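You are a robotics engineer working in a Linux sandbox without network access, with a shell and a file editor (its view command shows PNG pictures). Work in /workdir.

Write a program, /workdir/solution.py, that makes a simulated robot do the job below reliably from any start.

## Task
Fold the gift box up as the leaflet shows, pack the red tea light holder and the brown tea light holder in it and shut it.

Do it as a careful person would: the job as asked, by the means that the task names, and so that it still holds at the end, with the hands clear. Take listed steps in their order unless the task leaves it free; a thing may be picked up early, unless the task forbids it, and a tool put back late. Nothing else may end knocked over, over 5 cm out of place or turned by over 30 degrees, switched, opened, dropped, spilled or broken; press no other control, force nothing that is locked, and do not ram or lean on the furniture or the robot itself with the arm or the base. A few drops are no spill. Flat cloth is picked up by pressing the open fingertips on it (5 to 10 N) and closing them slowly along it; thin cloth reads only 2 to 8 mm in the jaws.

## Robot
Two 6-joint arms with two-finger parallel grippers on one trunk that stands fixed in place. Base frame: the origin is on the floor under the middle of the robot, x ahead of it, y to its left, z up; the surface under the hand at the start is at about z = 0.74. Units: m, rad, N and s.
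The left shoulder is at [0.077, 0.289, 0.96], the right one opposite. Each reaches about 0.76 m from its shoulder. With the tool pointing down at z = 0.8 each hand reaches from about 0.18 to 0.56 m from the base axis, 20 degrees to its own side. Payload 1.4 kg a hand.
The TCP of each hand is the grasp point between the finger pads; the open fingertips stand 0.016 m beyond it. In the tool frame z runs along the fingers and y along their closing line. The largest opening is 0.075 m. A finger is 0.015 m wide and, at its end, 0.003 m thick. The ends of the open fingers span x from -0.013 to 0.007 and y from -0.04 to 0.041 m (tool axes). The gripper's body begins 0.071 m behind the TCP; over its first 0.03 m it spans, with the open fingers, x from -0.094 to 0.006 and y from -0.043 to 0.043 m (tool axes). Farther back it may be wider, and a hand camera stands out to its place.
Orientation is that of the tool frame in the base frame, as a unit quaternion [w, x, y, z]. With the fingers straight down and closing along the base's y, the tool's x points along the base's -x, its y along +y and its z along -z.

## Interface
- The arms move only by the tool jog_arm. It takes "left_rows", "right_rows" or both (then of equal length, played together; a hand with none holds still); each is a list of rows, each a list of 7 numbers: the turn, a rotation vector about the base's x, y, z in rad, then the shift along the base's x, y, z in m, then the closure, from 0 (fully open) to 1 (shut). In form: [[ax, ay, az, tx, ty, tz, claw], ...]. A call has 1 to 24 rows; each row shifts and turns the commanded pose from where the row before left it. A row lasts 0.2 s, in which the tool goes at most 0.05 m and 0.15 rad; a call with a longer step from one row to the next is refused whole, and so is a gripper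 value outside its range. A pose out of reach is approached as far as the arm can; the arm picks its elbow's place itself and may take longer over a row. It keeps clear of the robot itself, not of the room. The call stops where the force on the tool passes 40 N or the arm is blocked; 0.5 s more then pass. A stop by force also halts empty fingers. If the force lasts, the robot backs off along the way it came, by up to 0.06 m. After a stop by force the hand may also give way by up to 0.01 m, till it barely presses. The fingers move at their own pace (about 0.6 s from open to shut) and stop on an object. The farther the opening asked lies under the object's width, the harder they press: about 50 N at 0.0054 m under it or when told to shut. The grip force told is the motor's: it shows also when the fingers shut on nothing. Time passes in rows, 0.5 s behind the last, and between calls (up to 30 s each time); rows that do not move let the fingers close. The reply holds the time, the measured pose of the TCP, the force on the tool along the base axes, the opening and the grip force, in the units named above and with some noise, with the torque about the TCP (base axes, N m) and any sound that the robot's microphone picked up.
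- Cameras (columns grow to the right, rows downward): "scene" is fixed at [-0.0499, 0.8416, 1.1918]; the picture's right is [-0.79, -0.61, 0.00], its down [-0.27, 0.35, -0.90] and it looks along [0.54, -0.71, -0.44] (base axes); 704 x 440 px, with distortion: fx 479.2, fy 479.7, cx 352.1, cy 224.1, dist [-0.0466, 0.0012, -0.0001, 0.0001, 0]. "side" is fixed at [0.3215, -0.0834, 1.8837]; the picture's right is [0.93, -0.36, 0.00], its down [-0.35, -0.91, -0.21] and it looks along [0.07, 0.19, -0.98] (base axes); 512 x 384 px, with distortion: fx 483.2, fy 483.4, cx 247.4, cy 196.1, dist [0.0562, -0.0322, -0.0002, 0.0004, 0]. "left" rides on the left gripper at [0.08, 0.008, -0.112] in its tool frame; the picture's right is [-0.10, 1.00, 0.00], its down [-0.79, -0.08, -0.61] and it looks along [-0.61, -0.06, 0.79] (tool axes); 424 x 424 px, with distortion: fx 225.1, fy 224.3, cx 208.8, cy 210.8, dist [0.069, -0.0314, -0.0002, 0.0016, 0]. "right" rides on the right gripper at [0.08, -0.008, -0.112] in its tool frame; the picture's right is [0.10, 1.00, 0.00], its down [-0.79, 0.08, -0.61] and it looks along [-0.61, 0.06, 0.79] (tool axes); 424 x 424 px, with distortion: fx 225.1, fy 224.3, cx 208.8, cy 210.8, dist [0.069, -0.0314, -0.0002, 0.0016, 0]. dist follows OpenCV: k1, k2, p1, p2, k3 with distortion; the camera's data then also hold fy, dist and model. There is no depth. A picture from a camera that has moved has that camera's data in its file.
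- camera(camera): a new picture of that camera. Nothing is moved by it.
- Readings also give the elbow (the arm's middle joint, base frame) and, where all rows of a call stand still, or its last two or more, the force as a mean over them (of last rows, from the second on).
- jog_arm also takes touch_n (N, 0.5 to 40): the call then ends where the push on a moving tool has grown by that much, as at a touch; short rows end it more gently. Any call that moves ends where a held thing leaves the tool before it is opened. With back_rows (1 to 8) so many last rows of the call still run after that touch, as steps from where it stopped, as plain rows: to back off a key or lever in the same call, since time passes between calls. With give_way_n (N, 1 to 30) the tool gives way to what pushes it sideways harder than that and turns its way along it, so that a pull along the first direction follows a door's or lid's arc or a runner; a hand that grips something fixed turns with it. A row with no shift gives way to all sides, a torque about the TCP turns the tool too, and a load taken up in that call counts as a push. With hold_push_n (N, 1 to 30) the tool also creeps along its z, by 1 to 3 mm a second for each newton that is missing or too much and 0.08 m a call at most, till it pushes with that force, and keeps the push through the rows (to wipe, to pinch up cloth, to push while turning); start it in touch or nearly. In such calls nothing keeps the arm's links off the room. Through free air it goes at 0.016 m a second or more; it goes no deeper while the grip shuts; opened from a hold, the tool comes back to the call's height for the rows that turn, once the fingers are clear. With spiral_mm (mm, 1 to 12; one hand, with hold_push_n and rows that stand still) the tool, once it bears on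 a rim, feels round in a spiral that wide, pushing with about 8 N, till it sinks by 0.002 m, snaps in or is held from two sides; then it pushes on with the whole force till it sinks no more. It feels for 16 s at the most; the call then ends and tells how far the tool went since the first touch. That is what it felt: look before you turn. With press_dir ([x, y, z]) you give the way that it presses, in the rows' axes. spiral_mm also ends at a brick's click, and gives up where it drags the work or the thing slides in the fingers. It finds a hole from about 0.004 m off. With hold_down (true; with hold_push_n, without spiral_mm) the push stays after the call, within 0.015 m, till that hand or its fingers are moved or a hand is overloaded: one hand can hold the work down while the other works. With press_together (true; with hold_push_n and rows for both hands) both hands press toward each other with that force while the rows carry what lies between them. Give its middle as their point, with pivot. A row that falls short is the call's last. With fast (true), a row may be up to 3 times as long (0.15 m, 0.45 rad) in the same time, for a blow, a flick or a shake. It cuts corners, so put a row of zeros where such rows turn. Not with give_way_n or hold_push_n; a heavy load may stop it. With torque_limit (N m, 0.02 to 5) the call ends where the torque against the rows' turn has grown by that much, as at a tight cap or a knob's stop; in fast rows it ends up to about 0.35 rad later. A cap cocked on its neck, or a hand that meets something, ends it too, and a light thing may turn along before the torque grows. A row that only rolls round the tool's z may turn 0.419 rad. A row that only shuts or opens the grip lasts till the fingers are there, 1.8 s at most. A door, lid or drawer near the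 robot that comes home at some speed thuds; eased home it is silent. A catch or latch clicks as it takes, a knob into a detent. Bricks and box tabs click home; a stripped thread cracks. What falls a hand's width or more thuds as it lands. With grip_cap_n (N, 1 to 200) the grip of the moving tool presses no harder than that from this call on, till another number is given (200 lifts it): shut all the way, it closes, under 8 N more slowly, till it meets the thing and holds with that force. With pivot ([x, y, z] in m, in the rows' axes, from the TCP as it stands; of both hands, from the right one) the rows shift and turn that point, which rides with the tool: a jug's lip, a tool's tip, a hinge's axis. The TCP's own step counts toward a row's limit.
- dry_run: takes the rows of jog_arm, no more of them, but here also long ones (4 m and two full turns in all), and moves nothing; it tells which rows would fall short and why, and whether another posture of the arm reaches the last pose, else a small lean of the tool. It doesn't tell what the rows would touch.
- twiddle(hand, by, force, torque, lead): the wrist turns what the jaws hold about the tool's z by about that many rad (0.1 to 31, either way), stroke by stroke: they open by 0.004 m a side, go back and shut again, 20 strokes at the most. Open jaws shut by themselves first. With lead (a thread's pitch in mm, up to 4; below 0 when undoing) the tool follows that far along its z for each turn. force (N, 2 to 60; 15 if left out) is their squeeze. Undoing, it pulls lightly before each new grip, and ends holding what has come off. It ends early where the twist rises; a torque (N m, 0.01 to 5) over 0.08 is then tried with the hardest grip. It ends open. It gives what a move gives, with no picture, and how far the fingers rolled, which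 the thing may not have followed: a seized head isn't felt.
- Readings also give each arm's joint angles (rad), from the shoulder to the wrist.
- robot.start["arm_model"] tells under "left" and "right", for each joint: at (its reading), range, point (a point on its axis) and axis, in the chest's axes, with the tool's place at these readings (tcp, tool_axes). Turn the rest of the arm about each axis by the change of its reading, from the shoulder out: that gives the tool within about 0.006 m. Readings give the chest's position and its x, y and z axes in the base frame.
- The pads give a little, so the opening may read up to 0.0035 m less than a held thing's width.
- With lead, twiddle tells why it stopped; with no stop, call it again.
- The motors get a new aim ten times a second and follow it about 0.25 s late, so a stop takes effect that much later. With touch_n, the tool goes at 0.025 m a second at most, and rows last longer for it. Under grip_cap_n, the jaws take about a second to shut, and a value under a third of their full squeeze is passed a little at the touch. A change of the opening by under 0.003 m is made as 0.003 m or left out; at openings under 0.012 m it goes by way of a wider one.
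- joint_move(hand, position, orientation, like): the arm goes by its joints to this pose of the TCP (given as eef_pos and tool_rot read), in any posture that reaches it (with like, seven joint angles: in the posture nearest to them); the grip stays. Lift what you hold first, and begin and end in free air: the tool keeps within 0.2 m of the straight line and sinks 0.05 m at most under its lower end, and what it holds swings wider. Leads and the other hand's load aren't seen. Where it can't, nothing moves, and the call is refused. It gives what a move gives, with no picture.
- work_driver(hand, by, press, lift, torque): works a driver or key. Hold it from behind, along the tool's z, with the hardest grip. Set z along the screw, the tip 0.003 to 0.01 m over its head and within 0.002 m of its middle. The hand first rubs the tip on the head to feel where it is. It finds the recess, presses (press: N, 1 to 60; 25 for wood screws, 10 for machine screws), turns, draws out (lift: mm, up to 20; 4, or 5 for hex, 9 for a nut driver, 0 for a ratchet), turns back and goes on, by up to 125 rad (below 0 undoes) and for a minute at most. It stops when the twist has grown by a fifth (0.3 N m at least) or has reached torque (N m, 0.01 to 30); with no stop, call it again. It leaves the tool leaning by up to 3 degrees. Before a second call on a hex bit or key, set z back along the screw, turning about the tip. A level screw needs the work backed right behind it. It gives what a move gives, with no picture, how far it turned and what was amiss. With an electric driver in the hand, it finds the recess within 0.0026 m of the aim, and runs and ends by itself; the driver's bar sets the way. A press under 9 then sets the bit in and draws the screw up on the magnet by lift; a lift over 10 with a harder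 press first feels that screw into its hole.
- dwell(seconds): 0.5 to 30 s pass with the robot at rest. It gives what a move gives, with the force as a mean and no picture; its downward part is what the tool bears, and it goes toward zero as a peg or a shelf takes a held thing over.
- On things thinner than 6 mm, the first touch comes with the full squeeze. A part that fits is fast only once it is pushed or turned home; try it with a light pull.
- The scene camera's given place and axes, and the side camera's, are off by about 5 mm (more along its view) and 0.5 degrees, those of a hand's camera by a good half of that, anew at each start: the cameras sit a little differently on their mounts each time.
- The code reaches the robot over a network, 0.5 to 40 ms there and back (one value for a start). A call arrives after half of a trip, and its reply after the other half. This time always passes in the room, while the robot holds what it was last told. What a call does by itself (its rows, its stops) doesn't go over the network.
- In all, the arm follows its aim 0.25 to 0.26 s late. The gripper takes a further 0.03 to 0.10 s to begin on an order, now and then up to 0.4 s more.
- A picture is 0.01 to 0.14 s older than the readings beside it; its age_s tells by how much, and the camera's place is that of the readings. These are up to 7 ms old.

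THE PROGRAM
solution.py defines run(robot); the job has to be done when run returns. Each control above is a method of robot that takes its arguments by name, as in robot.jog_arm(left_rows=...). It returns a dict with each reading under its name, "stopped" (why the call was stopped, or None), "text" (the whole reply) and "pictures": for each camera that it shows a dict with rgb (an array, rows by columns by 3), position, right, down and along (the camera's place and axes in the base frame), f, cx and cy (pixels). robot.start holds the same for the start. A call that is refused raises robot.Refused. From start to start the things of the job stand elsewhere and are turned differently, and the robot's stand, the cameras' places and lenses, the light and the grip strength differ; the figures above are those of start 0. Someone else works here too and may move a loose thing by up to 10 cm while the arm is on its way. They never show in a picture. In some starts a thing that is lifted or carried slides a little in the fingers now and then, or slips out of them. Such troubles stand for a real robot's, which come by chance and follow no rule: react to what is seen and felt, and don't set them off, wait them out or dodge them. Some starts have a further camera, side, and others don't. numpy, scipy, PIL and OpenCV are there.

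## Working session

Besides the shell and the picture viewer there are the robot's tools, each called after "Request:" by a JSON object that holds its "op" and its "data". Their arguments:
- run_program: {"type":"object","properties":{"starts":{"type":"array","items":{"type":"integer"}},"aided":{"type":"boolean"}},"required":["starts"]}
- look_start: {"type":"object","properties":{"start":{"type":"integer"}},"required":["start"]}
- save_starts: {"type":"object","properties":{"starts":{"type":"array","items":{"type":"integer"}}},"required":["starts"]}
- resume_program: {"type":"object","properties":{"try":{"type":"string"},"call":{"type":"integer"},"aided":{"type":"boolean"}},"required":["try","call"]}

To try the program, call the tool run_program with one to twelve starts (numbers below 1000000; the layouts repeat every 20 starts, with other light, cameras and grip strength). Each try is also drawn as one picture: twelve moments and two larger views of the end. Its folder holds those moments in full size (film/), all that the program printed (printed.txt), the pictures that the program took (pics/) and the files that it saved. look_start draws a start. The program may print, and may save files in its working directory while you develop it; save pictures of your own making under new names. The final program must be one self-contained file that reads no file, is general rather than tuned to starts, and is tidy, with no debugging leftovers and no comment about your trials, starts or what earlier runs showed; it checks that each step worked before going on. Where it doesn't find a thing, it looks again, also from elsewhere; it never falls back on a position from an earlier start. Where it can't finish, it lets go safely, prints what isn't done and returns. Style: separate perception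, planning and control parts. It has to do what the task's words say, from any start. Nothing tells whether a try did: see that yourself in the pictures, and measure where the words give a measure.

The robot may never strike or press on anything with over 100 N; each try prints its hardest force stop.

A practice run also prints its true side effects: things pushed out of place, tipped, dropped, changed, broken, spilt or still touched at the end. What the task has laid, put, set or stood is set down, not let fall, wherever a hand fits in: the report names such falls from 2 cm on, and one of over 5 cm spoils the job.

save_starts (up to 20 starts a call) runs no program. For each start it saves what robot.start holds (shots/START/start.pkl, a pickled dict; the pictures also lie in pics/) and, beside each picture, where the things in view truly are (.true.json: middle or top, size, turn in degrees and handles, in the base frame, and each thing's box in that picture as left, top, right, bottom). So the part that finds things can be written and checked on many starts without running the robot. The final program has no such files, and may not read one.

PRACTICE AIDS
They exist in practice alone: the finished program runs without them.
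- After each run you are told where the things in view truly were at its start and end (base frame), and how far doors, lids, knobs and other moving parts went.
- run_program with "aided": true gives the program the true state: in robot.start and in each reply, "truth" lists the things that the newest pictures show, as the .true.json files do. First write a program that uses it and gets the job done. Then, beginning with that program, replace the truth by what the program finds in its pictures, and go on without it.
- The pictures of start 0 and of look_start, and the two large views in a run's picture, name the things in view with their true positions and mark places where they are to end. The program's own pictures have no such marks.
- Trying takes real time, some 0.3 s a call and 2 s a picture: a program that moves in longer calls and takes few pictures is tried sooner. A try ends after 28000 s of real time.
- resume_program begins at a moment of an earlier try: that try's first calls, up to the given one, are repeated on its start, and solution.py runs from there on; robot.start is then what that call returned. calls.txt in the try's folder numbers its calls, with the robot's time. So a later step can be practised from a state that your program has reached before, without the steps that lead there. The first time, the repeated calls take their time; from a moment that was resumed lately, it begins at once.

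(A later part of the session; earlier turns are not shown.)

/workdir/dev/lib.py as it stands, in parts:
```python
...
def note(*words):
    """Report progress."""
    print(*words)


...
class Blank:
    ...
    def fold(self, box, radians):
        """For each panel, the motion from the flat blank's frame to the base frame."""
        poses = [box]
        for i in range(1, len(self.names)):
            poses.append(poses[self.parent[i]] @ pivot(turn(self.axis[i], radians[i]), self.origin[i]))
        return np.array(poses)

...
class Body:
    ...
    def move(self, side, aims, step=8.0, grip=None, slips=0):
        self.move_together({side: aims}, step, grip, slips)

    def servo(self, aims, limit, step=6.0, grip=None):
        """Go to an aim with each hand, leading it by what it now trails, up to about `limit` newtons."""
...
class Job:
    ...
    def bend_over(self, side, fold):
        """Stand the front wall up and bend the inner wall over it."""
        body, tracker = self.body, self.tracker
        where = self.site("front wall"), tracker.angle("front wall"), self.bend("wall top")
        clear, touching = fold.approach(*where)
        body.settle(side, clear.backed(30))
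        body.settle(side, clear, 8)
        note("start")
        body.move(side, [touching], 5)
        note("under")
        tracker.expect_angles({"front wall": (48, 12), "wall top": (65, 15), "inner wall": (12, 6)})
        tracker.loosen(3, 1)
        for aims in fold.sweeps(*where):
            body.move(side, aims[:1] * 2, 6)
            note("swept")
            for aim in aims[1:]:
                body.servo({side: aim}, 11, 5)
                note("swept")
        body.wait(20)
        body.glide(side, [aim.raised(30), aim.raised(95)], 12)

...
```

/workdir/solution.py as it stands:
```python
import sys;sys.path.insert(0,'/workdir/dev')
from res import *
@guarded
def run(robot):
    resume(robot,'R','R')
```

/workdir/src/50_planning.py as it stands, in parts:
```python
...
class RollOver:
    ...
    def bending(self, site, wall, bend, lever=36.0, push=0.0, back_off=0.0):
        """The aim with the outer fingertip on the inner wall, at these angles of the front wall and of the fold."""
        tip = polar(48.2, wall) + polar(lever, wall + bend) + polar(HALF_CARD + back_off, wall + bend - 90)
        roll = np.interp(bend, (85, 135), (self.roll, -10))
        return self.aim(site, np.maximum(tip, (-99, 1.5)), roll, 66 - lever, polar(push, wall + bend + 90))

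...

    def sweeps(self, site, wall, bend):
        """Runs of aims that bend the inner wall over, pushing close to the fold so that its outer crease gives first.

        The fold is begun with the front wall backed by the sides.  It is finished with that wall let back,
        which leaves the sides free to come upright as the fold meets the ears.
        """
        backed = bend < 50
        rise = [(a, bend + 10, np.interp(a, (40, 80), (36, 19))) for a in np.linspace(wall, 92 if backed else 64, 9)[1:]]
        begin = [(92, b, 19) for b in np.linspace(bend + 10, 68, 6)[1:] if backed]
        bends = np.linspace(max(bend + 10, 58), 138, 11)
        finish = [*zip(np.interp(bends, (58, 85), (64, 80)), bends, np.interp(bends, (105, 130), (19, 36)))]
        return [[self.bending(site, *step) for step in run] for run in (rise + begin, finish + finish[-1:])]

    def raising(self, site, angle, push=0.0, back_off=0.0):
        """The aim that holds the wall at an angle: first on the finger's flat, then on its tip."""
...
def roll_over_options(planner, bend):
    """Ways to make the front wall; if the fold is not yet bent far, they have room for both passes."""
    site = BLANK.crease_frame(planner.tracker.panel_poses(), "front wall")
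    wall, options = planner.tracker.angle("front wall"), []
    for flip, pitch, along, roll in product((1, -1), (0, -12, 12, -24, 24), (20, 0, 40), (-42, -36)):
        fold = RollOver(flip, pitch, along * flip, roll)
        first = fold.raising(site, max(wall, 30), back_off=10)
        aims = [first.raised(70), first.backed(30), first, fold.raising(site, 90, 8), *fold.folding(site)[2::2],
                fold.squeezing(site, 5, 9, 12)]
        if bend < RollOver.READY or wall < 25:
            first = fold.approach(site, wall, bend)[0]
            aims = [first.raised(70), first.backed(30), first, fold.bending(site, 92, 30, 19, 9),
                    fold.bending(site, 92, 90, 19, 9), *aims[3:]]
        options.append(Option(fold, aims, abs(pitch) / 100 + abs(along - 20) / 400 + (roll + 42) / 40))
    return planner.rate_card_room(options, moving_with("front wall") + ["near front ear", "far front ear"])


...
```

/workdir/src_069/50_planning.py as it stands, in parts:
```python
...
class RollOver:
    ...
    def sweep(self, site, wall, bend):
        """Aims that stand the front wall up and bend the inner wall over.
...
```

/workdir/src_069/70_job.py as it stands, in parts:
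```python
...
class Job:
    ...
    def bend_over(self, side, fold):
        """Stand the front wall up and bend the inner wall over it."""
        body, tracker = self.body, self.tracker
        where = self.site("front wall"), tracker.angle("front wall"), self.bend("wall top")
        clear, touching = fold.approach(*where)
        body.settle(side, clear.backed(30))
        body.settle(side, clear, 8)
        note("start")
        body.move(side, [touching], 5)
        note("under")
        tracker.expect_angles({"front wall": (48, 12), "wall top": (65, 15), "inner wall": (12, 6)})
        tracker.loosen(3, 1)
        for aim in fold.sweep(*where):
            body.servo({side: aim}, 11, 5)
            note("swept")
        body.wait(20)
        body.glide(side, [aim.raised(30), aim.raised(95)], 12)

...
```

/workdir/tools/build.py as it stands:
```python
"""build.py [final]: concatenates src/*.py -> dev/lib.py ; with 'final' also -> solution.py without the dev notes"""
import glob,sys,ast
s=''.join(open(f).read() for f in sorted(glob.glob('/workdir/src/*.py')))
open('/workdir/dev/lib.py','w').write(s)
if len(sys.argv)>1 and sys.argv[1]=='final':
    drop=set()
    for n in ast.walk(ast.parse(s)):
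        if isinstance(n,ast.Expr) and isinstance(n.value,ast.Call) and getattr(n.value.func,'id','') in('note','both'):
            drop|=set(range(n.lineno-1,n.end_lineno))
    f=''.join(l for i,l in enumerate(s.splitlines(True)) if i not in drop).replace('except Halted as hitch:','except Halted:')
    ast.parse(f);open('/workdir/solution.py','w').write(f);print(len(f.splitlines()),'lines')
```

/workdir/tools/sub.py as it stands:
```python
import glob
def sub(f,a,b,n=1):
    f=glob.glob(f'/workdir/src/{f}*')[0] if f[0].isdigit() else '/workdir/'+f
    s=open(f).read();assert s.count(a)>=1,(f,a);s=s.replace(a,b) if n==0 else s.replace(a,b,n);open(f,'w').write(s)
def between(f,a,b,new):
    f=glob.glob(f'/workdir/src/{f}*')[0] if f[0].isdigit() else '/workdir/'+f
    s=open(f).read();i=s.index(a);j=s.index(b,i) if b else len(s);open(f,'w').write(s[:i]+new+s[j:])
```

```bash
cd /workdir; sed -E 's/ (RB|LB|RW|LW|B|D|P)[0-9-]+\??\b\??//g; s/\?//g; s/ F\[0 0 0\]//; s/; the commanded.*one//' runs/084_start30/out.txt | cut -c1-130 | head -90
```

```text
376 plan right 0.3 RollOver(flip=-1, pitch=12, along=0, roll=-42) [-0.  54.8  4. ] | l [-79.3 388.2 187.9] f2 w75 g0 | R85 L84 T2 
378   look l q0.83/0.98 j[2 3 1] T=14(2) I=0(13) err [-4  2  0]
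384   look r q0.84/0.97 j[1 3 2] T=13(2) I=1(13) err [-4  1  0]
387 start | r [   1.1 -195.2    0.8] f3 w30 g0 | R85 L84 T2 I13 LF83 RF83
388 under | r [  -1.8 -171.7    1.3] f2 w30 g0 | R85 L84 T2 I13 LF83 RF83
389 swept | r [  -4.7 -164.6   20.7] F[0 0 1] f4 w30 g0 | R85 L84 T6 I19 F6 LF83 RF83
390 swept | r [  -3.4 -154.4   39.9] F[1 0 2] f2 w30 g1 | R85 L84 T10 I24 F14 LF83 RF83
391 swept | r [  -2.8 -144.9   54.4] F[1 0 3] f5 w30 g1 | R85 L84 T11 I24 F26 LF83 RF83
392 swept | r [  -2.5 -131.1   68.4] F[1 2 2] f3 w33 g1 | R85 L84 T11 I24 F39 LF83 RF83
393 swept | r [   1.2 -110.    78.4] F[ 1  3 -1] f4 w36 g1 | R85 L84 T10 I24 F56 LF83 RF84
394 swept | r [  6.4 -96.8  72.3] F[ 0  2 -1] f4 w42 g1 | R84 L83 T10 I22 F67 LF85 RF86
395 swept | r [  2.1 -85.   65.8] F[ 0  2 -1] f8 w46 g1 | R84 L82 T8 I19 F80 LF88 RF88
396 swept | r [ -0.2 -73.7  66.2] F[ 0  2 -1] f3 w46 g1 | R84 L82 T7 I19 F90 LF90 RF90
397 swept | r [ -0.2 -72.2  66.1] F[ 0  3 -2] f5 w46 g1 | R84 L82 T9 I19 F91 LF91 RF92
398 swept | r [ -0.2 -69.8  66. ] F[ 0  4 -3] f7 w46 g0 | R83 L82 T11 I21 F92 LF100 RF102
399 swept | r [ -0.4 -67.9  65.2] F[ 0  6 -5] f8 w45 g0 | R83 L82 T14 I24 F92 LF106 RF109
400 swept | r [ -0.6 -65.   64.1] F[ 0  7 -7] f12 w45 g0 | R83 L81 T18 I26 F94 LF118 RF125
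401 swept | r [ -0.5 -57.1  63.3] F[ 0  7 -8] f11 w48 g0 | R76 L72 T22 I25 F100 LF131 RF144
402 swept | r [ -5.  -94.3  54.8] F[ 1 -1  1] f1 w48 g0 | R74 L70 T9 I16 F73 LF83 RF84
403 swept | r [ -2.4 -93.1  56.3] F[1 0 1] f2 w48 g0 | R74 L70 T9 I16 F73 LF83 RF84
404 swept | r [  5.8 -80.   64.8] F[ 0  1 -1] f4 w48 g0 | R74 L70 T9 I16 F85 LF88 RF88
405 swept | r [  2.1 -73.9  58.9] F[ 0  2 -2] f4 w48 g1 | R74 L70 T9 I16 F92 LF96 RF98
406 swept | r [  2.  -69.6  58.7] F[-1  3 -4] f11 w48 g0 | R74 L70 T10 I16 F96 LF108 RF115
407 swept | r [  2.1 -69.1  59.2] F[-1  3 -6] f9 w48 g0 | R73 L70 T10 I16 F96 LF109 RF116
408 swept | r [  2.1 -67.8  57.3] F[-1  3 -9] f15 w48 g0 | R72 L70 T11 I16 F98 LF117 RF125
409 swept | r [  1.9 -61.8  56.8] F[ -1   4 -13] f17 w42 g8 | R71 L68 T12 I14 F104 LF140 RF150
410 swept | r [  1.9 -56.5  57.7] F[ -2   5 -17] f17 w41 g15 | R68 L67 T13 I14 F106 LF148 RF152
411 swept | r [  1.7 -51.4  57.6] F[ -1   4 -19] f20 w41 g14 | R64 L64 T16 I13 F109 LF152 RF152
412 swept | r [  1.5 -49.4  56.8] F[ -1   3 -20] f22 w41 g14 | R62 L62 T17 I13 F111 LF153 RF153
413 swept | r [  2.5 -48.7  56.3] F[  0   3 -21] f21 w41 g14 | R59 L59 T16 I12 F112 LF153 RF154
415 HALT stopped in row 9 (right hand): the held thing left the tool | r [ -2.3 -57.6  61.3] f4 w32 g1 | R47 L47 T8 I11 F106 LF117
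415 HITCH stopped in row 9 (right hand): the held thing left the tool | r [ -2.3 -57.6  61.3] f4 w32 g1 | R47 L47 T8 I11 F106 LF11
422   look l q0.63/0.86 j[ -3 -21  -1] F=57~(77) T=61~(7) I=25~(9) L=81(51) LF=82(94) R=50~(51) RF=84(95) err [-3  0  0]
422 plan right 0.5 RollOver(flip=-1, pitch=12, along=0, roll=-42) [-0.  54.8  4. ] | l [-20.5  30.5 234.8] f2 w75 g0 | R51 L51 T7 
424   look l q0.69/0.94 j[ 2 -3  0] F=55~(77) T=64~(7) I=8~(9) L=76(51) LF=84(94) R=52~(51) RF=84(95) err [-5  1  0]
430   look r q0.59/0.90 j[ 4 -1 -5] F=67~(77) T=61~(7) I=10~(9) L=68(51) LF=86(94) R=51(51) RF=84(95) err [-6  1  0]
434 start | r [   1.5 -106.1   27.9] f3 w72 g0 | R51 L51 T7 I9 F77 LF94 RF95
435 raised 71.2 | r [ -0.5 -92.5  29.8] f3 w69 g0 | R51 L51 T7 I9 F77 LF94 RF95
436 raised 75.6 | r [  1.1 -90.8  30.5] F[ 0  1 -1] f4 w69 g0 | R51 L51 T7 I9 F77 LF94 RF95
437 raised 79.9 | r [  0.2 -88.2  29.5] f4 w66 g0 | R51 L51 T7 I9 F77 LF94 RF95
438 raised 84.3 | r [  0.1 -87.8  29.3] F[ 0  1 -1] f6 w63 g1 | R51 L51 T7 I9 F78 LF94 RF95
439 raised 88.6 | r [ -0.2 -85.9  30.1] F[ 0  1 -1] f1 w60 g0 | R51 L51 T7 I9 F82 LF94 RF95
440 raised 93.0 | r [  0.1 -82.2  30.7] F[ 0  2 -1] f5 w60 g0 | R51 L51 T7 I9 F86 LF94 RF95
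441 raised 93 | r [  0.1 -82.1  29.6] F[ 0  1 -1] f3 w60 g0 | R51 L51 T7 I9 F87 LF94 RF95
442 fold | r [  0.3 -79.3  32.6] F[ 0  1 -1] f6 w49 g2 | R51 L51 I4 F93 LF94 RF95
443 fold | r [  0.3 -79.1  34.2] F[ 0  1 -3] f7 w46 g1 | R51 L51 T7 I10 F93 LF97 RF97
444 fold | r [ -0.2 -77.1  37.6] F[ 0  1 -4] f5 w42 g0 | R52 L52 T8 I12 F94 LF102 RF102
445 fold | r [  3.3 -82.8  29.1] F[-1  1 -6] f7 w36 g1 | R52 L52 T10 I15 F88 LF95 RF95
446 fold | r [  3.1 -81.1  30.6] F[-1  1 -7] f8 w31 g1 | R52 L52 T8 I13 F88 LF95 RF95
447 fold | r [  3.2 -79.7  31.3] F[ -2   1 -11] f12 w29 g3 | R52 L52 T6 I12 F90 LF95 RF95
448 fold | r [  3.5 -79.2  31.6] F[ -3   3 -16] f15 w29 g5 | R52 L52 T6 I11 F90 LF95 RF95
449 fold | r [  4.4 -79.   31.6] F[ -3   5 -20] f20 w30 g7 | R52 L52 T6 I11 F91 LF95 RF95
450 squeezed | r [  4.  -77.9  31.5] F[ -2   5 -10] f9 w2 g56 | R52 L52 T-2 I-3 F91 LF95 RF95
451 rocked | r [  4.3 -75.4  32.2] F[ -1   4 -20] f19 w2 g56 | R52 L52 T-2 I-3 F96 LF100 RF100
452 eased 0 | r [  3.9 -71.8  30. ] F[-1  4 -9] f9 w17 g3 | R52 L52 T-3 I-4 F103 LF115 RF115
453 squeezed | r [  4.4 -78.   32. ] F[ -2   5 -11] f10 w2 g56 | R52 L52 T-2 I-2 F91 LF95 RF95
454 rocked | r [  3.8 -75.2  33. ] F[ -1   4 -21] f20 w2 g56 | R52 L52 T-2 I-2 F96 LF98 RF98
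455 eased 0 | r [  4.4 -72.8  30.4] F[-1  4 -8] f9 w16 g3 | R52 L52 T-3 I-4 F102 LF111 RF111
456 squeezed | r [  4.5 -78.   31.6] F[ -2   5 -10] f10 w2 g56 | R52 L52 I-2 F91 LF95 RF95
457 rocked | r [  4.1 -75.1  32.6] F[ -1   4 -19] f19 w2 g56 | R52 L52 I-2 F95 LF98 RF98
458 eased 0 | r [  5.1 -71.9  29.6] F[-1  4 -9] f11 w17 g3 | R52 L52 T-2 I-2 F103 LF114 RF114
459 squeezed | r [  5.2 -78.4  31.4] F[ -2   5 -10] f9 w2 g56 | R52 L51 F90 LF95 RF95
460 rocked | r [  5.  -75.4  32.5] F[ -1   4 -20] f18 w2 g56 | R52 L51 F95 LF98 RF98
461 eased 0 | r [  5.8 -72.7  29.8] F[-1  4 -9] f10 w16 g3 | R52 L52 T-2 I-2 F102 LF112 RF112
462 squeezed | r [  5.6 -78.1  31.8] F[ -2   5 -10] f10 w2 g56 | R52 L51 F90 LF95 RF95
463 rocked | r [  4.9 -75.   32.8] F[ -1   4 -21] f20 w2 g56 | R52 L51 F95 LF98 RF98
464 eased 0 | r [  6.3 -72.5  30.1] F[-1  3 -8] f9 w16 g3 | R52 L52 T-3 I-4 F102 LF110 RF110
465 squeezed | r [  6.9 -78.3  30.7] F[-2  5 -9] f9 w2 g56 | R52 L52 I-3 F90 LF95 RF95
466 rocked | r [  6.3 -75.3  31.8] F[ -1   4 -19] f18 w2 g56 | R52 L52 I-3 F95 LF98 RF98
467 eased 0 | r [  6.7 -72.8  29.3] F[-1  3 -7] f9 w16 g3 | R52 L52 T-2 I-3 F102 LF110 RF110
474   look l q0.43/0.79 j[0 0 0] F=89(77) T=88(2) I=91(2) L=89(52) LF=88(94) R=89(52) RF=88(95) err [-5 -2  0]
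474   look l q0.74/0.92 j[ 2 -2  0] F=56~(77) T=54(2) I=64~(2) LF=89(94) R=48(52) RF=89(95) err [-7  0  0]
474 plan right 0.5 RollOver(flip=-1, pitch=12, along=0, roll=-42) [-0.  54.8  4. ] | l [-13.4  46.8 235.5] f7 w74 g0 | R52 L52 T2 
476   look l q0.87/0.94 j[-3  0  1] F=50~(77) T=54(2) I=51~(2) LF=90(94) RF=89(95) err [-5  0  0]
481   look r q0.89/0.94 j[-2 -3  3] F=66(77) T=54(2) I=43~(2) LF=89(94) RF=89(95) err [-5  1  0]
486 start | r [   1.  -105.3   28.6] f1 w72 g0 | R52 L52 T2 I2 F77 LF94 RF95
487 raised 70.2 | r [  0.2 -94.7  26.6] F[ 0 -1  1] f9 w69 g0 | R52 L52 T2 I2 F77 LF94 RF95
488 raised 74.8 | r [  1.2 -90.4  30. ] f8 w69 g0 | R52 L52 T2 I2 F77 LF94 RF95
489 raised 79.3 | r [  0.7 -89.6  29.3] f2 w66 g0 | R52 L52 T2 I2 F77 LF94 RF95
490 raised 83.9 | r [  0.5 -88.8  29.6] F[0 1 0] f6 w63 g1 | R52 L52 T2 I2 F79 LF94 RF95
491 raised 88.4 | r [  0.1 -84.9  30.2] F[0 1 0] f2 w60 g1 | R52 L52 I2 F87 LF94 RF95
492 raised 93.0 | r [ -0.  -83.1  30.1] F[ 0  2 -1] f7 w60 g0 | R52 L52 I2 F89 LF94 RF95
493 raised 93 | r [ -0.3 -80.9  27.7] F[0 1 0] f4 w60 g0 | R52 L52 I2 F92 LF94 RF95
494 fold | r [ -0.7 -80.   30.2] F[0 1 0] f2 w51 g0 | R52 L52 T-2 I-2 F95 LF98 RF98
495 fold | r [ -1.1 -83.7  31.7] F[0 1 0] f9 w46 g0 | R52 L52 T-2 I-2 F88 LF95 RF95
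496 fold | r [  0.1 -81.5  34. ] F[ 0  1 -1] f4 w40 g0 | R52 L52 F93 LF95 RF95
497 fold | r [  1.  -78.6  34.3] F[ 0  1 -3] f14 w37 g0 | R52 L52 F97 LF101 RF101
498 fold | r [  2.6 -77.   35. ] F[-1  0 -5] f7 w32 g1 | R52 L52 F98 LF102 RF102
499 fold | r [  4.  -77.1  34.9] F[ -2   1 -11] f14 w29 g1 | R52 L52 T-2 I-2 F98 LF103 RF103
500 fold | r [  4.6 -75.7  34.4] F[ -3   2 -17] f17 w29 g1 | R52 L52 T-3 I-5 F101 LF109 RF109
```

```bash
cd /workdir; cat > tools/f <<'E'
#!/bin/bash
# f [RUN] : compact log showing only the front wall's angles
R=${1:-$(ls /workdir/runs | tail -1)}
sed -E 's/ (RB|LB|RW|LW|B|D|P)[0-9-]+\??\b\??//g; s/\?//g; s/ F\[0 0 0\]//; s/; the commanded.*one//; s/ f[0-9]+ w/ w/' /workdir/runs/$R/out.txt | cut -c1-${W:-120}
E
ls runs | grep -E "^07"; tools/f 078_start30 | grep -E "swept|under" | head -32; grep -n -A14 "def sweep" runs/078_start30/solution.py src_069/50_planning.py | head -40
```

```text
070_start33
071_start30
072_start33
073_start33
074_start33
075_start33
076_start30
077_start30
078_start30
079_start32
389 under | r [  -1.4 -171.5    3.4] F[ 0  0 -1] w30 g0 | R85 L84 T2 I13 LF83 RF83
390 swept | r [  -1.8 -165.3   20.9] F[0 1 0] w30 g0 | R85 L84 T6 I19 F6 LF83 RF83
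391 swept | r [  -1.1 -154.4   40. ] F[0 1 2] w30 g1 | R85 L84 T11 I24 F14 LF83 RF83
392 swept | r [  -1.  -144.7   54.6] F[0 2 2] w30 g1 | R85 L84 T11 I24 F26 LF83 RF83
393 swept | r [  -0.7 -127.    71. ] F[0 3 1] w33 g1 | R85 L84 T12 I25 F41 LF83 RF83
394 swept | r [  -0.4 -111.7   78.4] F[ 0  4 -2] w36 g0 | R85 L84 T11 I25 F53 LF83 RF84
395 swept | r [  0.8 -97.7  68.3] F[ 0  3 -2] w42 g1 | R84 L83 T9 I21 F67 LF85 RF86
396 swept | r [  0.1 -84.   67.2] F[ 0  3 -1] w46 g0 | R84 L82 T8 I20 F80 LF88 RF88
397 swept | r [  0.1 -71.4  67.4] F[ 0  2 -1] w46 g0 | R84 L82 T8 I20 F90 LF90 RF90
398 swept | r [ -0.1 -70.9  67.3] F[ 0  3 -3] w45 g0 | R84 L82 T8 I20 F91 LF91 RF91
399 swept | r [  0.2 -68.7  67. ] F[ 0  5 -5] w45 g0 | R83 L82 T11 I22 F91 LF95 RF96
400 swept | r [ -0.2 -65.   65.5] F[ 0  6 -6] w45 g0 | R83 L82 T15 I26 F92 LF106 RF108
401 swept | r [ -0.2 -61.7  65.4] F[ 0  7 -8] w48 g0 | R83 L82 T21 I28 F93 LF112 RF119
402 swept | r [  0.2 -60.1  64. ] F[ 0  5 -8] w48 g0 | R83 L82 T27 I28 F93 LF113 RF119
403 swept | r [  0.8 -60.4  63.8] F[ 1  3 -9] w48 g0 | R82 L82 T28 I28 F93 LF110 RF114
404 swept | r [  1.  -61.3  64.2] F[  1   1 -12] w48 g0 | R83 L82 T28 I28 F92 LF101 RF103
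405 swept | r [  2.  -59.9  59.6] F[  1  -1 -13] w48 g0 | R83 L82 T52 I28 F89 LF95 RF94
406 swept | r [  2.3 -63.3  54.3] F[  1  -2 -13] w44 g0 | R86 L86 T72 I29 F84 LF89 RF89
407 swept | r [  2.3 -62.9  50.3] F[  1  -2 -15] w36 g0 | R89 L89 T86 I28 F84 LF89 RF89
408 swept | r [  2.5 -61.5  48.1] F[  0  -2 -17] w29 g0 | R90 L90 T89 I33 F86 LF89 RF89
409 swept | r [  3.2 -56.7  35.9] F[  1  -3 -14] w29 g0 | R90 L90 T98 I50 F88 LF90 RF90
410 swept | r [  6.1 -54.7  22. ] F[ 1 -4 -9] w29 g0 | R90 L90 T98 I59 F89 LF90 RF90
src_069/50_planning.py:373:    def sweep(self, site, wall, bend):
src_069/50_planning.py-374-        """Aims that stand the front wall up and bend the inner wall over.
src_069/50_planning.py-375-
src_069/50_planning.py-376-        The finger pushes close to the fold, so that its outer crease gives first.  Once that has begun,
src_069/50_planning.py-377-        the front wall is let back, which leaves the sides free to come upright as the fold meets the ears.
src_069/50_planning.py-378-        """
src_069/50_planning.py-379-        bends = np.linspace(bend + 10, 138, 13)
src_069/50_planning.py-380-        walls = np.interp(bends, (64, 78), (92, 80))
src_069/50_planning.py-381-        steps = [(a, bends[0], np.interp(a, (40, 80), (36, 19))) for a in np.linspace(wall, walls[0], 9)[1:-1]]
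src_069/50_planning.py-382-        steps += zip(walls, bends, np.interp(bends, (105, 130), (19, 36)))
src_069/50_planning.py-383-        return [self.bending(site, *step) for step in steps + steps[-1:]]
src_069/50_planning.py-384-
src_069/50_planning.py-385-    def raising(self, site, angle, push=0.0, back_off=0.0):
src_069/50_planning.py-386-        """The aim that holds the wall at an angle: first on the finger's flat, then on its tip."""
src_069/50_planning.py-387-        slope = self.roll + 90
```

```bash
cd /workdir; for r in runs/069_*; do b=$(basename $r); echo "## $b"; tools/f $b | grep -E "under|swept" | head -24 | awk 'NR==1||NR%3==0' | sed -E 's/^[0-9]+ (swept|under) \| //' | cut -c1-95; done 2>&1 | head -90
```

```text
## 069_start24
## 069_start26
r [  -1.2 -169.8    2.6] F[ 0 -1  0] w30 g0 | L86 LF84 R88 T13 I4 RF81
r [  -2.1 -152.6   41.7] F[0 0 3] w30 g1 | L86 F15 LF84 R88 T25 I10 RF81
r [  -1.3 -110.6   78.6] F[0 2 1] w30 g1 | L86 F52 LF84 R85 T27 I11 RF84
r [  1.9 -59.2  85.6] F[ 0  2 -2] w30 g0 | L84 F86 LF89 R84 T27 I11 RF89
r [  1.  -45.1  69.5] F[ 0  2 -5] w30 g0 | L84 F91 LF94 R84 T45 I16 RF94
r [  1.3 -43.8  42. ] F[-1 -2 -4] w29 g0 | L89 F87 LF89 R89 T94 I16 RF89
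r [  2.9 -46.9  35.7] F[-1 -5 -5] w29 g0 | L90 F87 LF90 R90 T95 I27 RF90
## 069_start27
r [ -19.2 -174.3    1. ] F[ 0  1 -1] w30 g0 | I5 R86 T8 LF83 RF83 L87
r [ -21.4 -153.1   40.3] F[0 1 2] w30 g0 | I14 R86 T19 F16 LF83 RF83 L87
r [ -20.3 -114.8   76.9] F[0 1 2] w30 g1 | I13 R85 T18 F53 LF84 RF84 L86
r [-21.2 -62.2  84.6] F[ 0  2 -1] w30 g1 | I12 R84 T17 F90 LF90 RF90 L85
r [-20.8 -44.5  69.9] F[ 1  2 -5] w30 g0 | I18 R84 T46 F91 LF94 RF95 L85
r [-19.6 -41.   51.3] F[ 1  0 -7] w30 g0 | I22 R87 T75 F91 LF97 RF97 L87
r [-20.2 -52.6  29.5] F[ 1 -4 -4] w30 g0 | I46 R90 T98 F89 LF90 RF90 L90
## 069_start29
r [  -2.5 -172.5    1.9] w30 g0 | L85 I3 R86 T9 LF83 RF84
r [  -1.9 -152.3   42.5] F[1 0 3] w30 g1 | L85 I11 R86 T20 F17 LF83 RF84
r [  -1.  -113.2   79.1] F[1 1 2] w30 g1 | L85 I11 R85 T20 F53 LF84 RF84
r [ -0.2 -64.   84.4] w30 g0 | L84 I10 R84 T19 F88 LF89 RF89
r [ -0.5 -47.   72.7] F[ 1  2 -4] w30 g0 | L84 I16 R84 T40 F91 LF94 RF94
r [ -0.8 -40.1  54.4] F[ 1  1 -8] w30 g0 | L85 I27 R85 T64 F91 LF98 RF98
r [  0.4 -50.4  29.3] F[ 2 -4 -3] w30 g0 | L90 I43 R90 T97 F88 LF90 RF90
## 069_start30
r [  -0.1 -172.9    1. ] F[ 0  1 -1] w30 g0 | R85 L84 T2 I13 LF83 RF83
r [  -2.  -154.1   40.2] F[0 0 2] w30 g1 | R85 L84 T10 I23 F15 LF83 RF83
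r [  -1.1 -113.2   79. ] F[0 1 1] w30 g1 | R85 L84 T10 I24 F53 LF83 RF84
r [  0.2 -63.   82.6] F[ 0  1 -1] w30 g0 | R84 L82 T10 I23 F89 LF89 RF89
r [  0.2 -46.   70.5] F[ 0  4 -5] w30 g0 | R83 L82 T30 I35 F91 LF96 RF97
r [  0.3 -41.   55. ] F[ 0  2 -9] w29 g0 | R83 L83 T53 I40 F91 LF97 RF97
r [  1.5 -47.8  35.7] F[  0  -2 -10] w29 g0 | R85 L85 T48 I90 F90 LF92 RF92
r [  -1.6 -118.    72.8] w30 g0 | R85 L84 T29 I60 F52 LF83 RF84
r [ -1.6 -86.8  76.5] F[0 1 0] w30 g0 | R85 L84 T29 I60 F52 LF83 RF84
## 069_start32
r [  -1.8 -172.8    1.5] F[ 0  1 -1] w30 g0 | L85 LF84 R87 I3 T11 RF83
r [  -5.1 -153.6   43. ] F[ 2 -1  3] w30 g1 | L85 F17 LF84 R87 I10 T22 RF83
r [   0.4 -112.    79.1] F[2 0 2] w30 g1 | L85 F54 LF84 R86 I10 T22 RF84
r [  2.4 -60.1  83.3] F[ 1 -1  0] w30 g0 | L84 F90 LF91 R85 I10 T22 RF91
r [  2.6 -44.1  68. ] F[ 0 -1 -4] w30 g0 | L84 F91 LF95 R85 I16 T52 RF94
r [  2.3 -43.8  45.5] F[-1 -3 -3] w30 g0 | L89 F87 LF90 R89 I16 T93 RF90
r [  2.9 -52.2  29.2] F[-1 -6 -2] w29 g0 | L90 F88 LF90 R90 I46 T98 RF90
r [  -5.  -132.1   66. ] F[ 1 -1  1] w30 g0 | L87 F53 LF85 R87 I64 T53 RF85
r [   2.8 -102.    82.7] F[0 1 0] w30 g0 | L87 F52 LF85 R87 I64 T53 RF85
## 069_start33
r [  -1.1 -171.8    1.6] w31 g0 | R87 RF83 T5 I11 L86 LF83
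r [  -1.1 -154.1   41.1] F[0 0 2] w32 g1 | R87 RF83 F15 T14 I20 L86 LF83
r [  -0.1 -110.5   81. ] F[0 2 1] w32 g0 | R86 RF84 F55 T14 I20 L85 LF84
r [ -1.2 -61.7  81.4] F[0 1 0] w31 g0 | R85 RF90 F90 T14 I20 L84 LF90
r [ -1.1 -47.2  68.1] F[ 1  4 -4] w31 g0 | R85 RF93 F91 T40 I28 L84 LF93
r [  2.4 -35.7  53. ] F[ 1  3 -6] w31 g0 | R85 RF97 F91 T63 I33 L85 LF97
r [  4.6 -45.9  31.7] F[ 0 -4 -3] w31 g0 | R89 RF89 F87 T88 I46 L89 LF89
## 069_start35
r [  -3.3 -171.2    1.6] F[1 0 0] w30 g0 | L85 LF83 T8 I7 R86 RF83
r [  -1.3 -153.2   42.9] F[1 0 2] w30 g1 | L85 LF83 F17 T17 I15 R86 RF83
r [  -0.9 -112.5   77.8] F[1 2 1] w30 g1 | L85 LF84 F53 T18 I16 R85 RF84
r [  0.1 -61.3  83.7] F[ 0  1 -1] w30 g0 | L84 LF89 F89 T17 I15 R84 RF89
r [  0.6 -45.6  70. ] F[ 0  1 -5] w30 g0 | L84 LF94 F91 T42 I21 R84 RF94
r [  1.4 -40.   52.3] F[ 0 -1 -7] w30 g0 | L86 LF98 F91 T70 I24 R86 RF98
r [  2.2 -48.9  33.5] F[ 0 -5 -5] w29 g0 | L90 LF90 F88 T97 I33 R90 RF90
r [  -0.6 -106.7   74.5] F[ 0 -1  0] w30 g0 | L85 LF84 F51 T57 I33 R86 RF84
r [  0.2 -77.4  73. ] F[ 0  0 -1] w30 g0 | L85 LF84 F51 T57 I33 R86 RF84
```

```bash
cd /workdir; PYTHONPATH=tools python3 - <<'E'
from sub import *
s=open('src/50_planning.py').read()
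a=s.index('    def sweeps(self');b=s.index('    def raising(self')
s=s[:a]+'''    def sweep(self, site, wall, bend):
        """Aims that stand the front wall up and bend the inner wall over.

        The fold is begun with the front wall backed by the sides.  That wall is then drawn back, which
        leaves the sides free to come upright as the fold meets the ears.
        """
        turns = [(wall, bend + 10, 36), (92, bend + 10, 36), (92, max(75, bend + 10), 32), (66, 105, 30), (84, 138, 34)]
        steps = [step for *ends, count in zip(turns, turns[1:], (9, 5, 5, 6)) for step in np.linspace(*ends, count)[1:]]
        return [self.bending(site, *step) for step in steps + steps[-1:]]

'''+s[b:]
s=s.replace('''fold.bending(site, 92, 30, 19, 9),
                    fold.bending(site, 92, 90, 19, 9), *aims[3:]]''','''fold.bending(site, 92, 30, 36, 5),
                    fold.bending(site, 92, 75, 32, 8), *aims[3:]]''')
open('src/50_planning.py','w').write(s)
sub('70','''        for aims in fold.sweeps(*where):
            body.move(side, aims[:1] * 2, 6)
            note("swept")
            for aim in aims[1:]:
                body.servo({side: aim}, 11, 5)
                note("swept")
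''','''        for aim in fold.sweep(*where):
            body.servo({side: aim}, 11, 5)
            note("swept")
''')
E
python3 tools/build.py
```

```text
(no output)
```

Request:
{"op": "resume_program", "data": {"try": "069_start30", "call": 376, "aided": true}}

```text
start 30: the program ran to its end; ended at 1719 s after 359 calls; force stops 0; side effects: none; picture: runs/085_start30/film.png
truly, at the start (base frame, m): gift box middle [0.28, 0.261, 0.741], turned 2.0 degrees; tea light holder middle [0.249, -0.044, 0.749], turned -63.0 degrees; gift box inside top [0.28, 0.263, 0.743], turned 2.0 degrees; tea light holder middle [0.464, -0.034, 0.749], turned 18.0 degrees; pepper mill leaflet middle [0.533, -0.408, 0.887], turned -90.0 degrees; mill foot middle [0.405, -0.408, 0.827], turned -90.0 degrees; mill knob middle [0.355, -0.288, 0.75], turned -90.0 degrees; mill collar middle [0.255, -0.288, 0.748], turned -90.0 degrees; gift box back wall middle [0.277, 0.367, 0.741], turned to -0.0 degrees (shut 90.0, open 0.0); gift box right back ear middle [0.388, 0.369, 0.741], turned to 0.0 degrees (shut 90.0, open 0.0); gift box lid middle [0.275, 0.467, 0.741], turned to 0.0 degrees (shut 90.0, open 0.0); mill barrel middle [0.39, -0.613, 0.775], turned -90.0 degrees; mill head middle [0.335, -0.193, 0.759], turned -90.0 degrees; gift box right lid wing middle [0.375, 0.473, 0.741], turned to 0.0 degrees (shut 90.0, open 0.0); gift box leaflet middle [0.533, 0.252, 0.887], turned -90.0 degrees; gift box left back ear middle [0.167, 0.363, 0.741], turned to 0.0 degrees (shut 90.0, open 0.0)
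truly, at the end (base frame, m): gift box middle [0.316, 0.143, 0.741], turned 1.0 degrees; tea light holder middle [0.261, -0.395, 0.749], turned -93.0 degrees; gift box inside top [0.316, 0.144, 0.743], turned 1.0 degrees; tea light holder middle [0.334, -0.345, 0.749], turned -177.0 degrees; gift box left back ear middle [0.252, 0.223, 0.768], turned to 82.9 degrees (shut 90.0, open 0.0); gift box right back ear middle [0.376, 0.225, 0.768], turned to 83.0 degrees (shut 90.0, open 0.0); gift box inner wall middle [0.318, 0.056, 0.792], turned to 65.9 degrees (shut 90.0, open 0.0); gift box left side middle [0.227, 0.141, 0.766], turned to 84.7 degrees (shut 90.0, open 0.0); mill barrel middle [0.39, -0.613, 0.775], turned -90.0 degrees; gift box right side middle [0.405, 0.144, 0.766], turned to 85.3 degrees (shut 90.0, open 0.0); gift box back wall middle [0.314, 0.248, 0.742], turned to 0.3 degrees (shut 90.0, open 0.0); gift box wall top middle [0.318, 0.032, 0.783], turned to 48.7 degrees (shut 90.0, open 0.0); gift box left front ear middle [0.258, 0.061, 0.768], turned to 86.1 degrees (shut 90.0, open 0.0); gift box leaflet middle [0.533, 0.252, 0.887], turned -90.0 degrees; gift box right front ear middle [0.377, 0.064, 0.768], turned to 86.6 degrees (shut 90.0, open 0.0); mill foot middle [0.405, -0.408, 0.827], turned -90.0 degrees
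truly, parts that move: gift box back wall turns from 90 (shut) to 0 (open) degrees: -0 at the start, -0 to 0.6 on the way, 0.3 at the end; gift box right back ear turns from 90 (shut) to 0 (open) degrees: 0 at the start, 0 to 83.6 on the way, 83 at the end; gift box lid turns from 90 (shut) to 0 (open) degrees: 0 at the start, -0.7 to 0 on the way, -0.4 at the end; gift box right lid wing turns from 90 (shut) to 0 (open) degrees: 0 at the start, 0 to 0.2 on the way, 0.1 at the end; gift box left back ear turns from 90 (shut) to 0 (open) degrees: 0 at the start, 0 to 83.4 on the way, 82.9 at the end; gift box right front ear turns from 90 (shut) to 0 (open) degrees: 83.2 at the start, 83.1 to 145.3 on the way, 86.6 at the end; gift box right side turns from 90 (shut) to 0 (open) degrees: 85.4 at the start, 83.4 to 91.2 on the way, 85.3 at the end; gift box left front ear turns from 90 (shut) to 0 (open) degrees: 82.9 at the start, 82.9 to 146.2 on the way, 86.1 at the end
```

```bash
cd /workdir; tools/f | awk 'NR>11' | grep -v raised | head -50
```

```text
397 swept | r [  3.4 -79.1  83.9] F[1 1 0] w30 g1 | R84 L82 T10 I23 F77 LF87 RF87
398 swept | r [  2.2 -65.6  83.4] F[ 0  2 -1] w30 g1 | R84 L82 T10 I23 F87 LF89 RF89
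399 swept | r [  2.2 -58.3  81.3] F[ 0  3 -2] w30 g0 | R84 L82 T12 I25 F91 LF91 RF91
400 swept | r [  2.2 -52.7  78. ] F[ 0  4 -4] w33 g0 | R83 L82 T17 I31 F91 LF94 RF96
401 swept | r [  2.2 -45.   67.8] F[ 0  2 -4] w33 g0 | R83 L82 T34 I35 F91 LF96 RF98
402 swept | r [  2.1 -43.2  63.2] F[ 0  1 -5] w32 g0 | R83 L82 T43 I35 F91 LF96 RF98
403 swept | r [  3.8 -43.2  60.6] F[ 0 -2 -4] w35 g0 | R83 L82 T51 I36 F90 LF95 RF94
404 swept | r [  3.  -53.1  57.4] F[-1 -4 -4] w35 g0 | R84 L84 T62 I38 F80 LF88 RF88
405 swept | r [  1.3 -68.1  57.4] F[-1 -3 -5] w35 g0 | R85 L85 T69 I38 F63 LF86 RF86
406 swept | r [  0.8 -78.6  54.9] F[-2 -1 -8] w35 g0 | R86 L86 T75 I37 F50 LF84 RF84
407 swept | r [  1.4 -75.4  52. ] F[ -2   1 -11] w35 g0 | R91 L90 T82 I36 F51 LF88 RF88
408 swept | r [  1.2 -74.7  52.1] F[ -3   4 -15] w35 g0 | R91 L90 T83 I35 F50 LF88 RF88
409 swept | r [  0.5 -74.9  52.4] F[ -3   6 -17] w33 g0 | R90 L90 T84 I34 F51 LF91 RF91
410 swept | r [ -0.  -73.8  52.9] F[ -3   8 -19] w33 g2 | R90 L90 T84 I34 F52 LF96 RF95
411 swept | r [ -0.3 -72.8  53.5] F[ -3  11 -23] w33 g4 | R90 L90 T84 I34 F53 LF104 RF104
412 swept | r [ -1.  -71.6  53.6] F[ -2  14 -25] w33 g5 | R90 L90 T84 I33 F54 LF115 RF114
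419   look r q0.82/0.92 j[ 0 -5 -2] F=43~(50) T=27~(49) I=17~(19) err [-3 -1  0]
421   look r q0.93/0.94 j[-1  1  0] F=50~(50) T=66~(49) I=4(19) RB=86~(84) err [-2 -1  0]
423   look r q0.72/0.98 j[ 1 -2 -1] F=52~(50) T=63(49) I=4(19) RB=83(84) err [-2  0  0]
423 plan right 0.3 RollOver(flip=-1, pitch=12, along=0, roll=-42) [-0.  54.8  4. ] | r [ -9.1 -73.4 160. ] w75 g0 | R85 
425   look l q0.92/0.97 j[1 0 0] F=51(50) T=63(49) I=4(19) err [-3 -1  0]
430   look r q0.81/0.94 j[0 1 1] T=63(49) I=4(19) LF=89~(87) err [-3 -1  0]
433 start | r [   0.6 -112.    80.1] w30 g0 | R85 L84 T49 I19 F50 LF87 RF86
434 under | r [  -0.8 -102.6   70.9] w30 g0 | R85 L84 T49 I19 F50 LF87 RF86
435 swept | r [ -1.4 -86.3  68.2] w30 g0 | R85 L84 T56 I20 F56 LF87 RF86
436 swept | r [ -1.1 -78.8  68.5] F[ 0  0 -1] w30 g0 | R85 L84 T56 I20 F62 LF87 RF86
437 swept | r [ -1.1 -74.1  66.9] F[ 0  1 -1] w30 g0 | R85 L84 T59 I20 F65 LF87 RF86
438 swept | r [ -0.8 -65.3  65.8] F[1 0 0] w30 g0 | R85 L84 T60 I21 F72 LF87 RF87
439 swept | r [ -0.9 -63.6  64.8] F[ 1  0 -1] w30 g0 | R85 L84 T60 I21 F74 LF87 RF87
440 swept | r [ -0.1 -55.5  62.5] F[ 1  1 -1] w30 g0 | R85 L84 T62 I21 F80 LF88 RF88
441 swept | r [  0.7 -50.7  60.2] F[ 1  1 -1] w30 g0 | R85 L84 T63 I22 F84 LF89 RF89
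442 swept | r [  0.9 -45.4  57.6] F[ 1  1 -2] w30 g0 | R85 L84 T64 I23 F87 LF94 RF92
443 swept | r [  1.8 -45.2  57.9] F[ 0  2 -2] w30 g0 | R85 L84 T64 I23 F87 LF93 RF91
444 swept | r [  2.2 -43.8  56.5] F[ 0  1 -1] w33 g0 | R85 L84 T65 I26 F87 LF93 RF91
445 swept | r [  3.7 -45.3  56.1] F[ 0  0 -1] w33 g0 | R85 L84 T66 I26 F87 LF93 RF91
446 swept | r [  3.  -47.   55.6] F[-1 -1  0] w33 g0 | R85 L84 T67 I26 F85 LF91 RF89
447 swept | r [  2.6 -53.6  57.4] F[-1 -1  0] w33 g0 | R85 L85 T70 I26 F78 LF88 RF88
448 swept | r [  0.  -58.9  57.9] F[-1 -2 -1] w36 g0 | R85 L85 T73 I27 F70 LF87 RF87
449 swept | r [ -0.  -65.1  57.6] F[-1 -1 -2] w36 g0 | R85 L85 T76 I27 F63 LF86 RF87
450 swept | r [  0.4 -68.   56.6] F[-1 -1 -4] w36 g0 | R85 L85 T78 I28 F60 LF85 RF87
451 swept | r [  0.4 -66.3  55.6] F[-1  0 -7] w35 g0 | R86 L86 T79 I29 F61 LF86 RF88
452 swept | r [  0.3 -64.2  51.7] F[-1  0 -9] w36 g0 | R90 L90 T83 I31 F61 LF88 RF89
453 swept | r [ -0.  -63.6  52. ] F[ -1   2 -15] w36 g0 | R90 L90 T83 I31 F61 LF88 RF90
454 swept | r [ -0.1 -63.7  51.5] F[ -1   3 -19] w32 g0 | R90 L90 T80 I35 F62 LF90 RF91
455 swept | r [ -0.8 -62.5  52. ] F[ -1   4 -21] w33 g0 | R90 L90 T80 I36 F63 LF93 RF94
456 swept | r [ -0.9 -62.7  51.7] F[  0   6 -22] w33 g0 | R90 L90 T80 I36 F64 LF96 RF97
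463   look r q0.80/0.91 j[ 2 -1  0] F=42~(50) T=33~(49) I=12~(19) LF=86~(87) err [-3  0  0]
465   look r q0.64/0.88 j[0 0 1] F=28~(50) T=28~(49) I=13(19) LF=84(87) RF=91~(87) err [-3  0  0]
467   look r q0.45/0.80 j[0 0 0] F=28~(50) T=28~(49) I=13(19) RF=91~(87) err [-3  0  0]
469   look l q0.95/0.98 j[ 0  0 -1] F=50~(50) T=52~(49) I=14(19) RF=86~(87) err [-3 -1  0]
```

```bash
cd /workdir; PYTHONPATH=tools python3 - <<'E'
from sub import *
sub('50','(66, 105, 30), (84, 138, 34)]','(81, 100, 32), (84, 138, 36)]')
E
python3 tools/build.py; tools/s 085_start30; tools/f | grep -E "look|MARK|plan" | sed -n 12,40p | cut -c1-110
```

```text
## 085_start30
UNFINISHED 7 attempts have failed;734 fail;wall 487 clock 1717.4 n 735;
467   look r q0.45/0.80 j[0 0 0] F=28~(50) T=28~(49) I=13(19) RF=91~(87) err [-3  0  0]
469   look l q0.95/0.98 j[ 0  0 -1] F=50~(50) T=52~(49) I=14(19) RF=86~(87) err [-3 -1  0]
472   look r q0.87/0.98 j[ 3 -2 -1] F=51~(50) T=57~(49) I=13(19) RF=87~(87) err [-6  1  0]
472 plan right 0.3 RollOver(flip=-1, pitch=12, along=0, roll=-42) [-0.  54.8  4. ] | r [  45.9 -108.7  146.5] 
474   look l q0.86/0.98 j[-1  2  1] F=49~(50) T=60(49) I=13(19) RF=87~(87) err [-5  0  0]
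479   look r q0.81/0.95 j[-2 -1  0] F=51(50) T=59(49) I=12(19) RF=87~(86) err [-5  0  0]
525   look l q0.62/0.94 j[ 0 18 -4] F=88(52) T=88(49) I=91(65) L=89(84) RF=72~(86) err [ -3 -22   1]
525   look l q0.89/0.98 j[-1 -4 -1] F=53~(52) T=54(49) I=71~(65) RF=101~(86) err [-3 -1  0]
525 plan right 0.3 RollOver(flip=-1, pitch=12, along=0, roll=-42) [-0.  54.8  4. ] | l [-16.   46.9 234.1] w75
527   look l q0.90/0.97 j[0 1 1] F=55~(52) T=54(49) I=64~(65) RF=92~(86) err [-3 -1  0]
532   look r q0.87/0.95 j[1 0 1] F=54(52) I=61~(65) LF=108~(86) RF=89~(86) err [-4 -1  0]
577   look l q0.56/0.92 j[0 0 0] F=89(52) T=88(49) I=91(66) L=89(84) err [-2 -3  0]
577   look l q0.91/0.98 j[ 1 -4 -2] F=53~(52) T=53(49) I=73~(66) LF=110~(86) RF=111~(86) err [-2  0  1]
577 plan right 0.3 RollOver(flip=-1, pitch=12, along=0, roll=-42) [-0.  54.8  4. ] | l [-11.7  44.8 231.7] w75
579   look l q0.89/0.97 j[1 2 2] F=47~(52) T=53(49) I=72~(66) LF=90~(86) RF=93~(86) err [-3 -1  0]
585   look r q0.82/0.95 j[ 0 -1  0] F=54(52) I=65~(66) LF=110~(86) RF=91~(86) err [-3 -1  1]
631   look l q0.58/0.94 j[ 0 19 -4] F=89(52) T=88(49) I=91(66) L=89(84) RF=71~(87) err [ -3 -22   1]
631   look l q0.89/0.98 j[ 0 -2 -2] F=53~(52) T=54(49) I=75~(66) LF=112~(86) RF=102~(87) err [-3  0  1]
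631 plan right 0.3 RollOver(flip=-1, pitch=12, along=0, roll=-42) [ 0.  54.8  4. ] | l [-13.4  48.5 234.4] w75
633   look l q0.89/0.97 j[0 1 1] F=55~(52) T=54(49) I=64~(66) LF=107~(86) RF=93~(87) RB=79(83) err [-3 -1  1]
638   look r q0.86/0.95 j[ 1 -1  0] F=54(52) T=54(49) I=58~(66) LF=97~(86) RF=92~(87) RB=79(83) err [-4  0  1]
683   look l q0.57/0.92 j[0 0 0] F=89(52) T=88(48) I=91(66) L=89(84) RB=79(83) err [-3 -3  0]
683   look l q0.89/0.98 j[ 1 -4 -2] F=54~(52) T=54(48) I=69~(66) LF=111~(85) RF=110~(86) RB=79(83) err [-3  0 
683 plan right 0.3 RollOver(flip=-1, pitch=12, along=0, roll=-42) [-0.  54.8  4. ] | l [-12.3  45.2 234.8] w75
685   look l q0.87/0.97 j[-1  1  2] F=47~(52) T=54(48) I=70~(66) LF=97~(85) RF=95~(86) RB=78(83) err [-3 -2  0
690   look r q0.85/0.95 j[ 0 -1  0] F=54(52) T=54(48) I=57~(66) LF=94~(85) RF=95~(86) RB=78(83) err [-3 -1  0]
734   look l q0.56/0.93 j[0 0 0] F=89(52) T=88(49) I=91(66) L=89(85) RB=78(83) err [-4 -3  0]
734   look l q0.89/0.98 j[ 0 -4 -2] F=53~(52) T=54(49) I=72~(66) LF=113~(86) RF=101~(87) RB=78(83) err [-3 -1 
734 === MARK fail t 1717 R85 L85 T49 I66 F52 LF86 RF87 (316, 143, 0, 1.0, 0)
```

Request:
{"op": "resume_program", "data": {"try": "069_start30", "call": 376, "aided": true}}

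```text
start 30: the program ran to its end; ended at 1761 s after 366 calls; force stops 0; side effects: none; picture: runs/086_start30/film.png
truly, at the start (base frame, m): gift box middle [0.28, 0.261, 0.741], turned 2.0 degrees; tea light holder middle [0.249, -0.044, 0.749], turned -63.0 degrees; gift box inside top [0.28, 0.263, 0.743], turned 2.0 degrees; tea light holder middle [0.464, -0.034, 0.749], turned 18.0 degrees; pepper mill leaflet middle [0.533, -0.408, 0.887], turned -90.0 degrees; mill foot middle [0.405, -0.408, 0.827], turned -90.0 degrees; mill knob middle [0.355, -0.288, 0.75], turned -90.0 degrees; mill collar middle [0.255, -0.288, 0.748], turned -90.0 degrees; gift box back wall middle [0.277, 0.367, 0.741], turned to -0.0 degrees (shut 90.0, open 0.0); gift box right back ear middle [0.388, 0.369, 0.741], turned to 0.0 degrees (shut 90.0, open 0.0); gift box lid middle [0.275, 0.467, 0.741], turned to 0.0 degrees (shut 90.0, open 0.0); mill barrel middle [0.39, -0.613, 0.775], turned -90.0 degrees; mill head middle [0.335, -0.193, 0.759], turned -90.0 degrees; gift box right lid wing middle [0.375, 0.473, 0.741], turned to 0.0 degrees (shut 90.0, open 0.0); gift box leaflet middle [0.533, 0.252, 0.887], turned -90.0 degrees; gift box left back ear middle [0.167, 0.363, 0.741], turned to 0.0 degrees (shut 90.0, open 0.0)
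truly, at the end (base frame, m): gift box middle [0.322, 0.146, 0.741], turned 2.0 degrees; tea light holder middle [0.261, -0.395, 0.749], turned -93.0 degrees; gift box inside top [0.322, 0.147, 0.743], turned 2.0 degrees; tea light holder middle [0.334, -0.345, 0.749], turned -177.0 degrees; gift box left back ear middle [0.256, 0.224, 0.768], turned to 82.7 degrees (shut 90.0, open 0.0); gift box right back ear middle [0.38, 0.23, 0.768], turned to 82.9 degrees (shut 90.0, open 0.0); gift box inner wall middle [0.326, 0.056, 0.794], turned to 73.4 degrees (shut 90.0, open 0.0); gift box left side middle [0.233, 0.142, 0.766], turned to 84.0 degrees (shut 90.0, open 0.0); mill barrel middle [0.39, -0.613, 0.775], turned -90.0 degrees; gift box right side middle [0.41, 0.149, 0.766], turned to 85.4 degrees (shut 90.0, open 0.0); gift box back wall middle [0.317, 0.251, 0.742], turned to 0.2 degrees (shut 90.0, open 0.0); gift box leaflet middle [0.533, 0.252, 0.887], turned -90.0 degrees; gift box wall top middle [0.326, 0.034, 0.783], turned to 34.0 degrees (shut 90.0, open 0.0); gift box left front ear middle [0.265, 0.061, 0.768], turned to 83.2 degrees (shut 90.0, open 0.0); gift box right front ear middle [0.385, 0.067, 0.768], turned to 83.8 degrees (shut 90.0, open 0.0); mill foot middle [0.405, -0.408, 0.827], turned -90.0 degrees
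truly, parts that move: gift box back wall turns from 90 (shut) to 0 (open) degrees: -0 at the start, -0 to 0.6 on the way, 0.2 at the end; gift box right back ear turns from 90 (shut) to 0 (open) degrees: 0 at the start, 0 to 83.6 on the way, 82.9 at the end; gift box lid turns from 90 (shut) to 0 (open) degrees: 0 at the start, -0.6 to 0 on the way, -0.3 at the end; gift box right lid wing turns from 90 (shut) to 0 (open) degrees: 0 at the start, 0 to 0.2 on the way, 0.1 at the end; gift box left back ear turns from 90 (shut) to 0 (open) degrees: 0 at the start, 0 to 83.4 on the way, 82.7 at the end; gift box right front ear turns from 90 (shut) to 0 (open) degrees: 83.2 at the start, 83.1 to 97.4 on the way, 83.8 at the end; gift box right side turns from 90 (shut) to 0 (open) degrees: 85.4 at the start, 83.4 to 88.1 on the way, 85.4 at the end; gift box left front ear turns from 90 (shut) to 0 (open) degrees: 82.9 at the start, 82.9 to 96 on the way, 83.2 at the end
```

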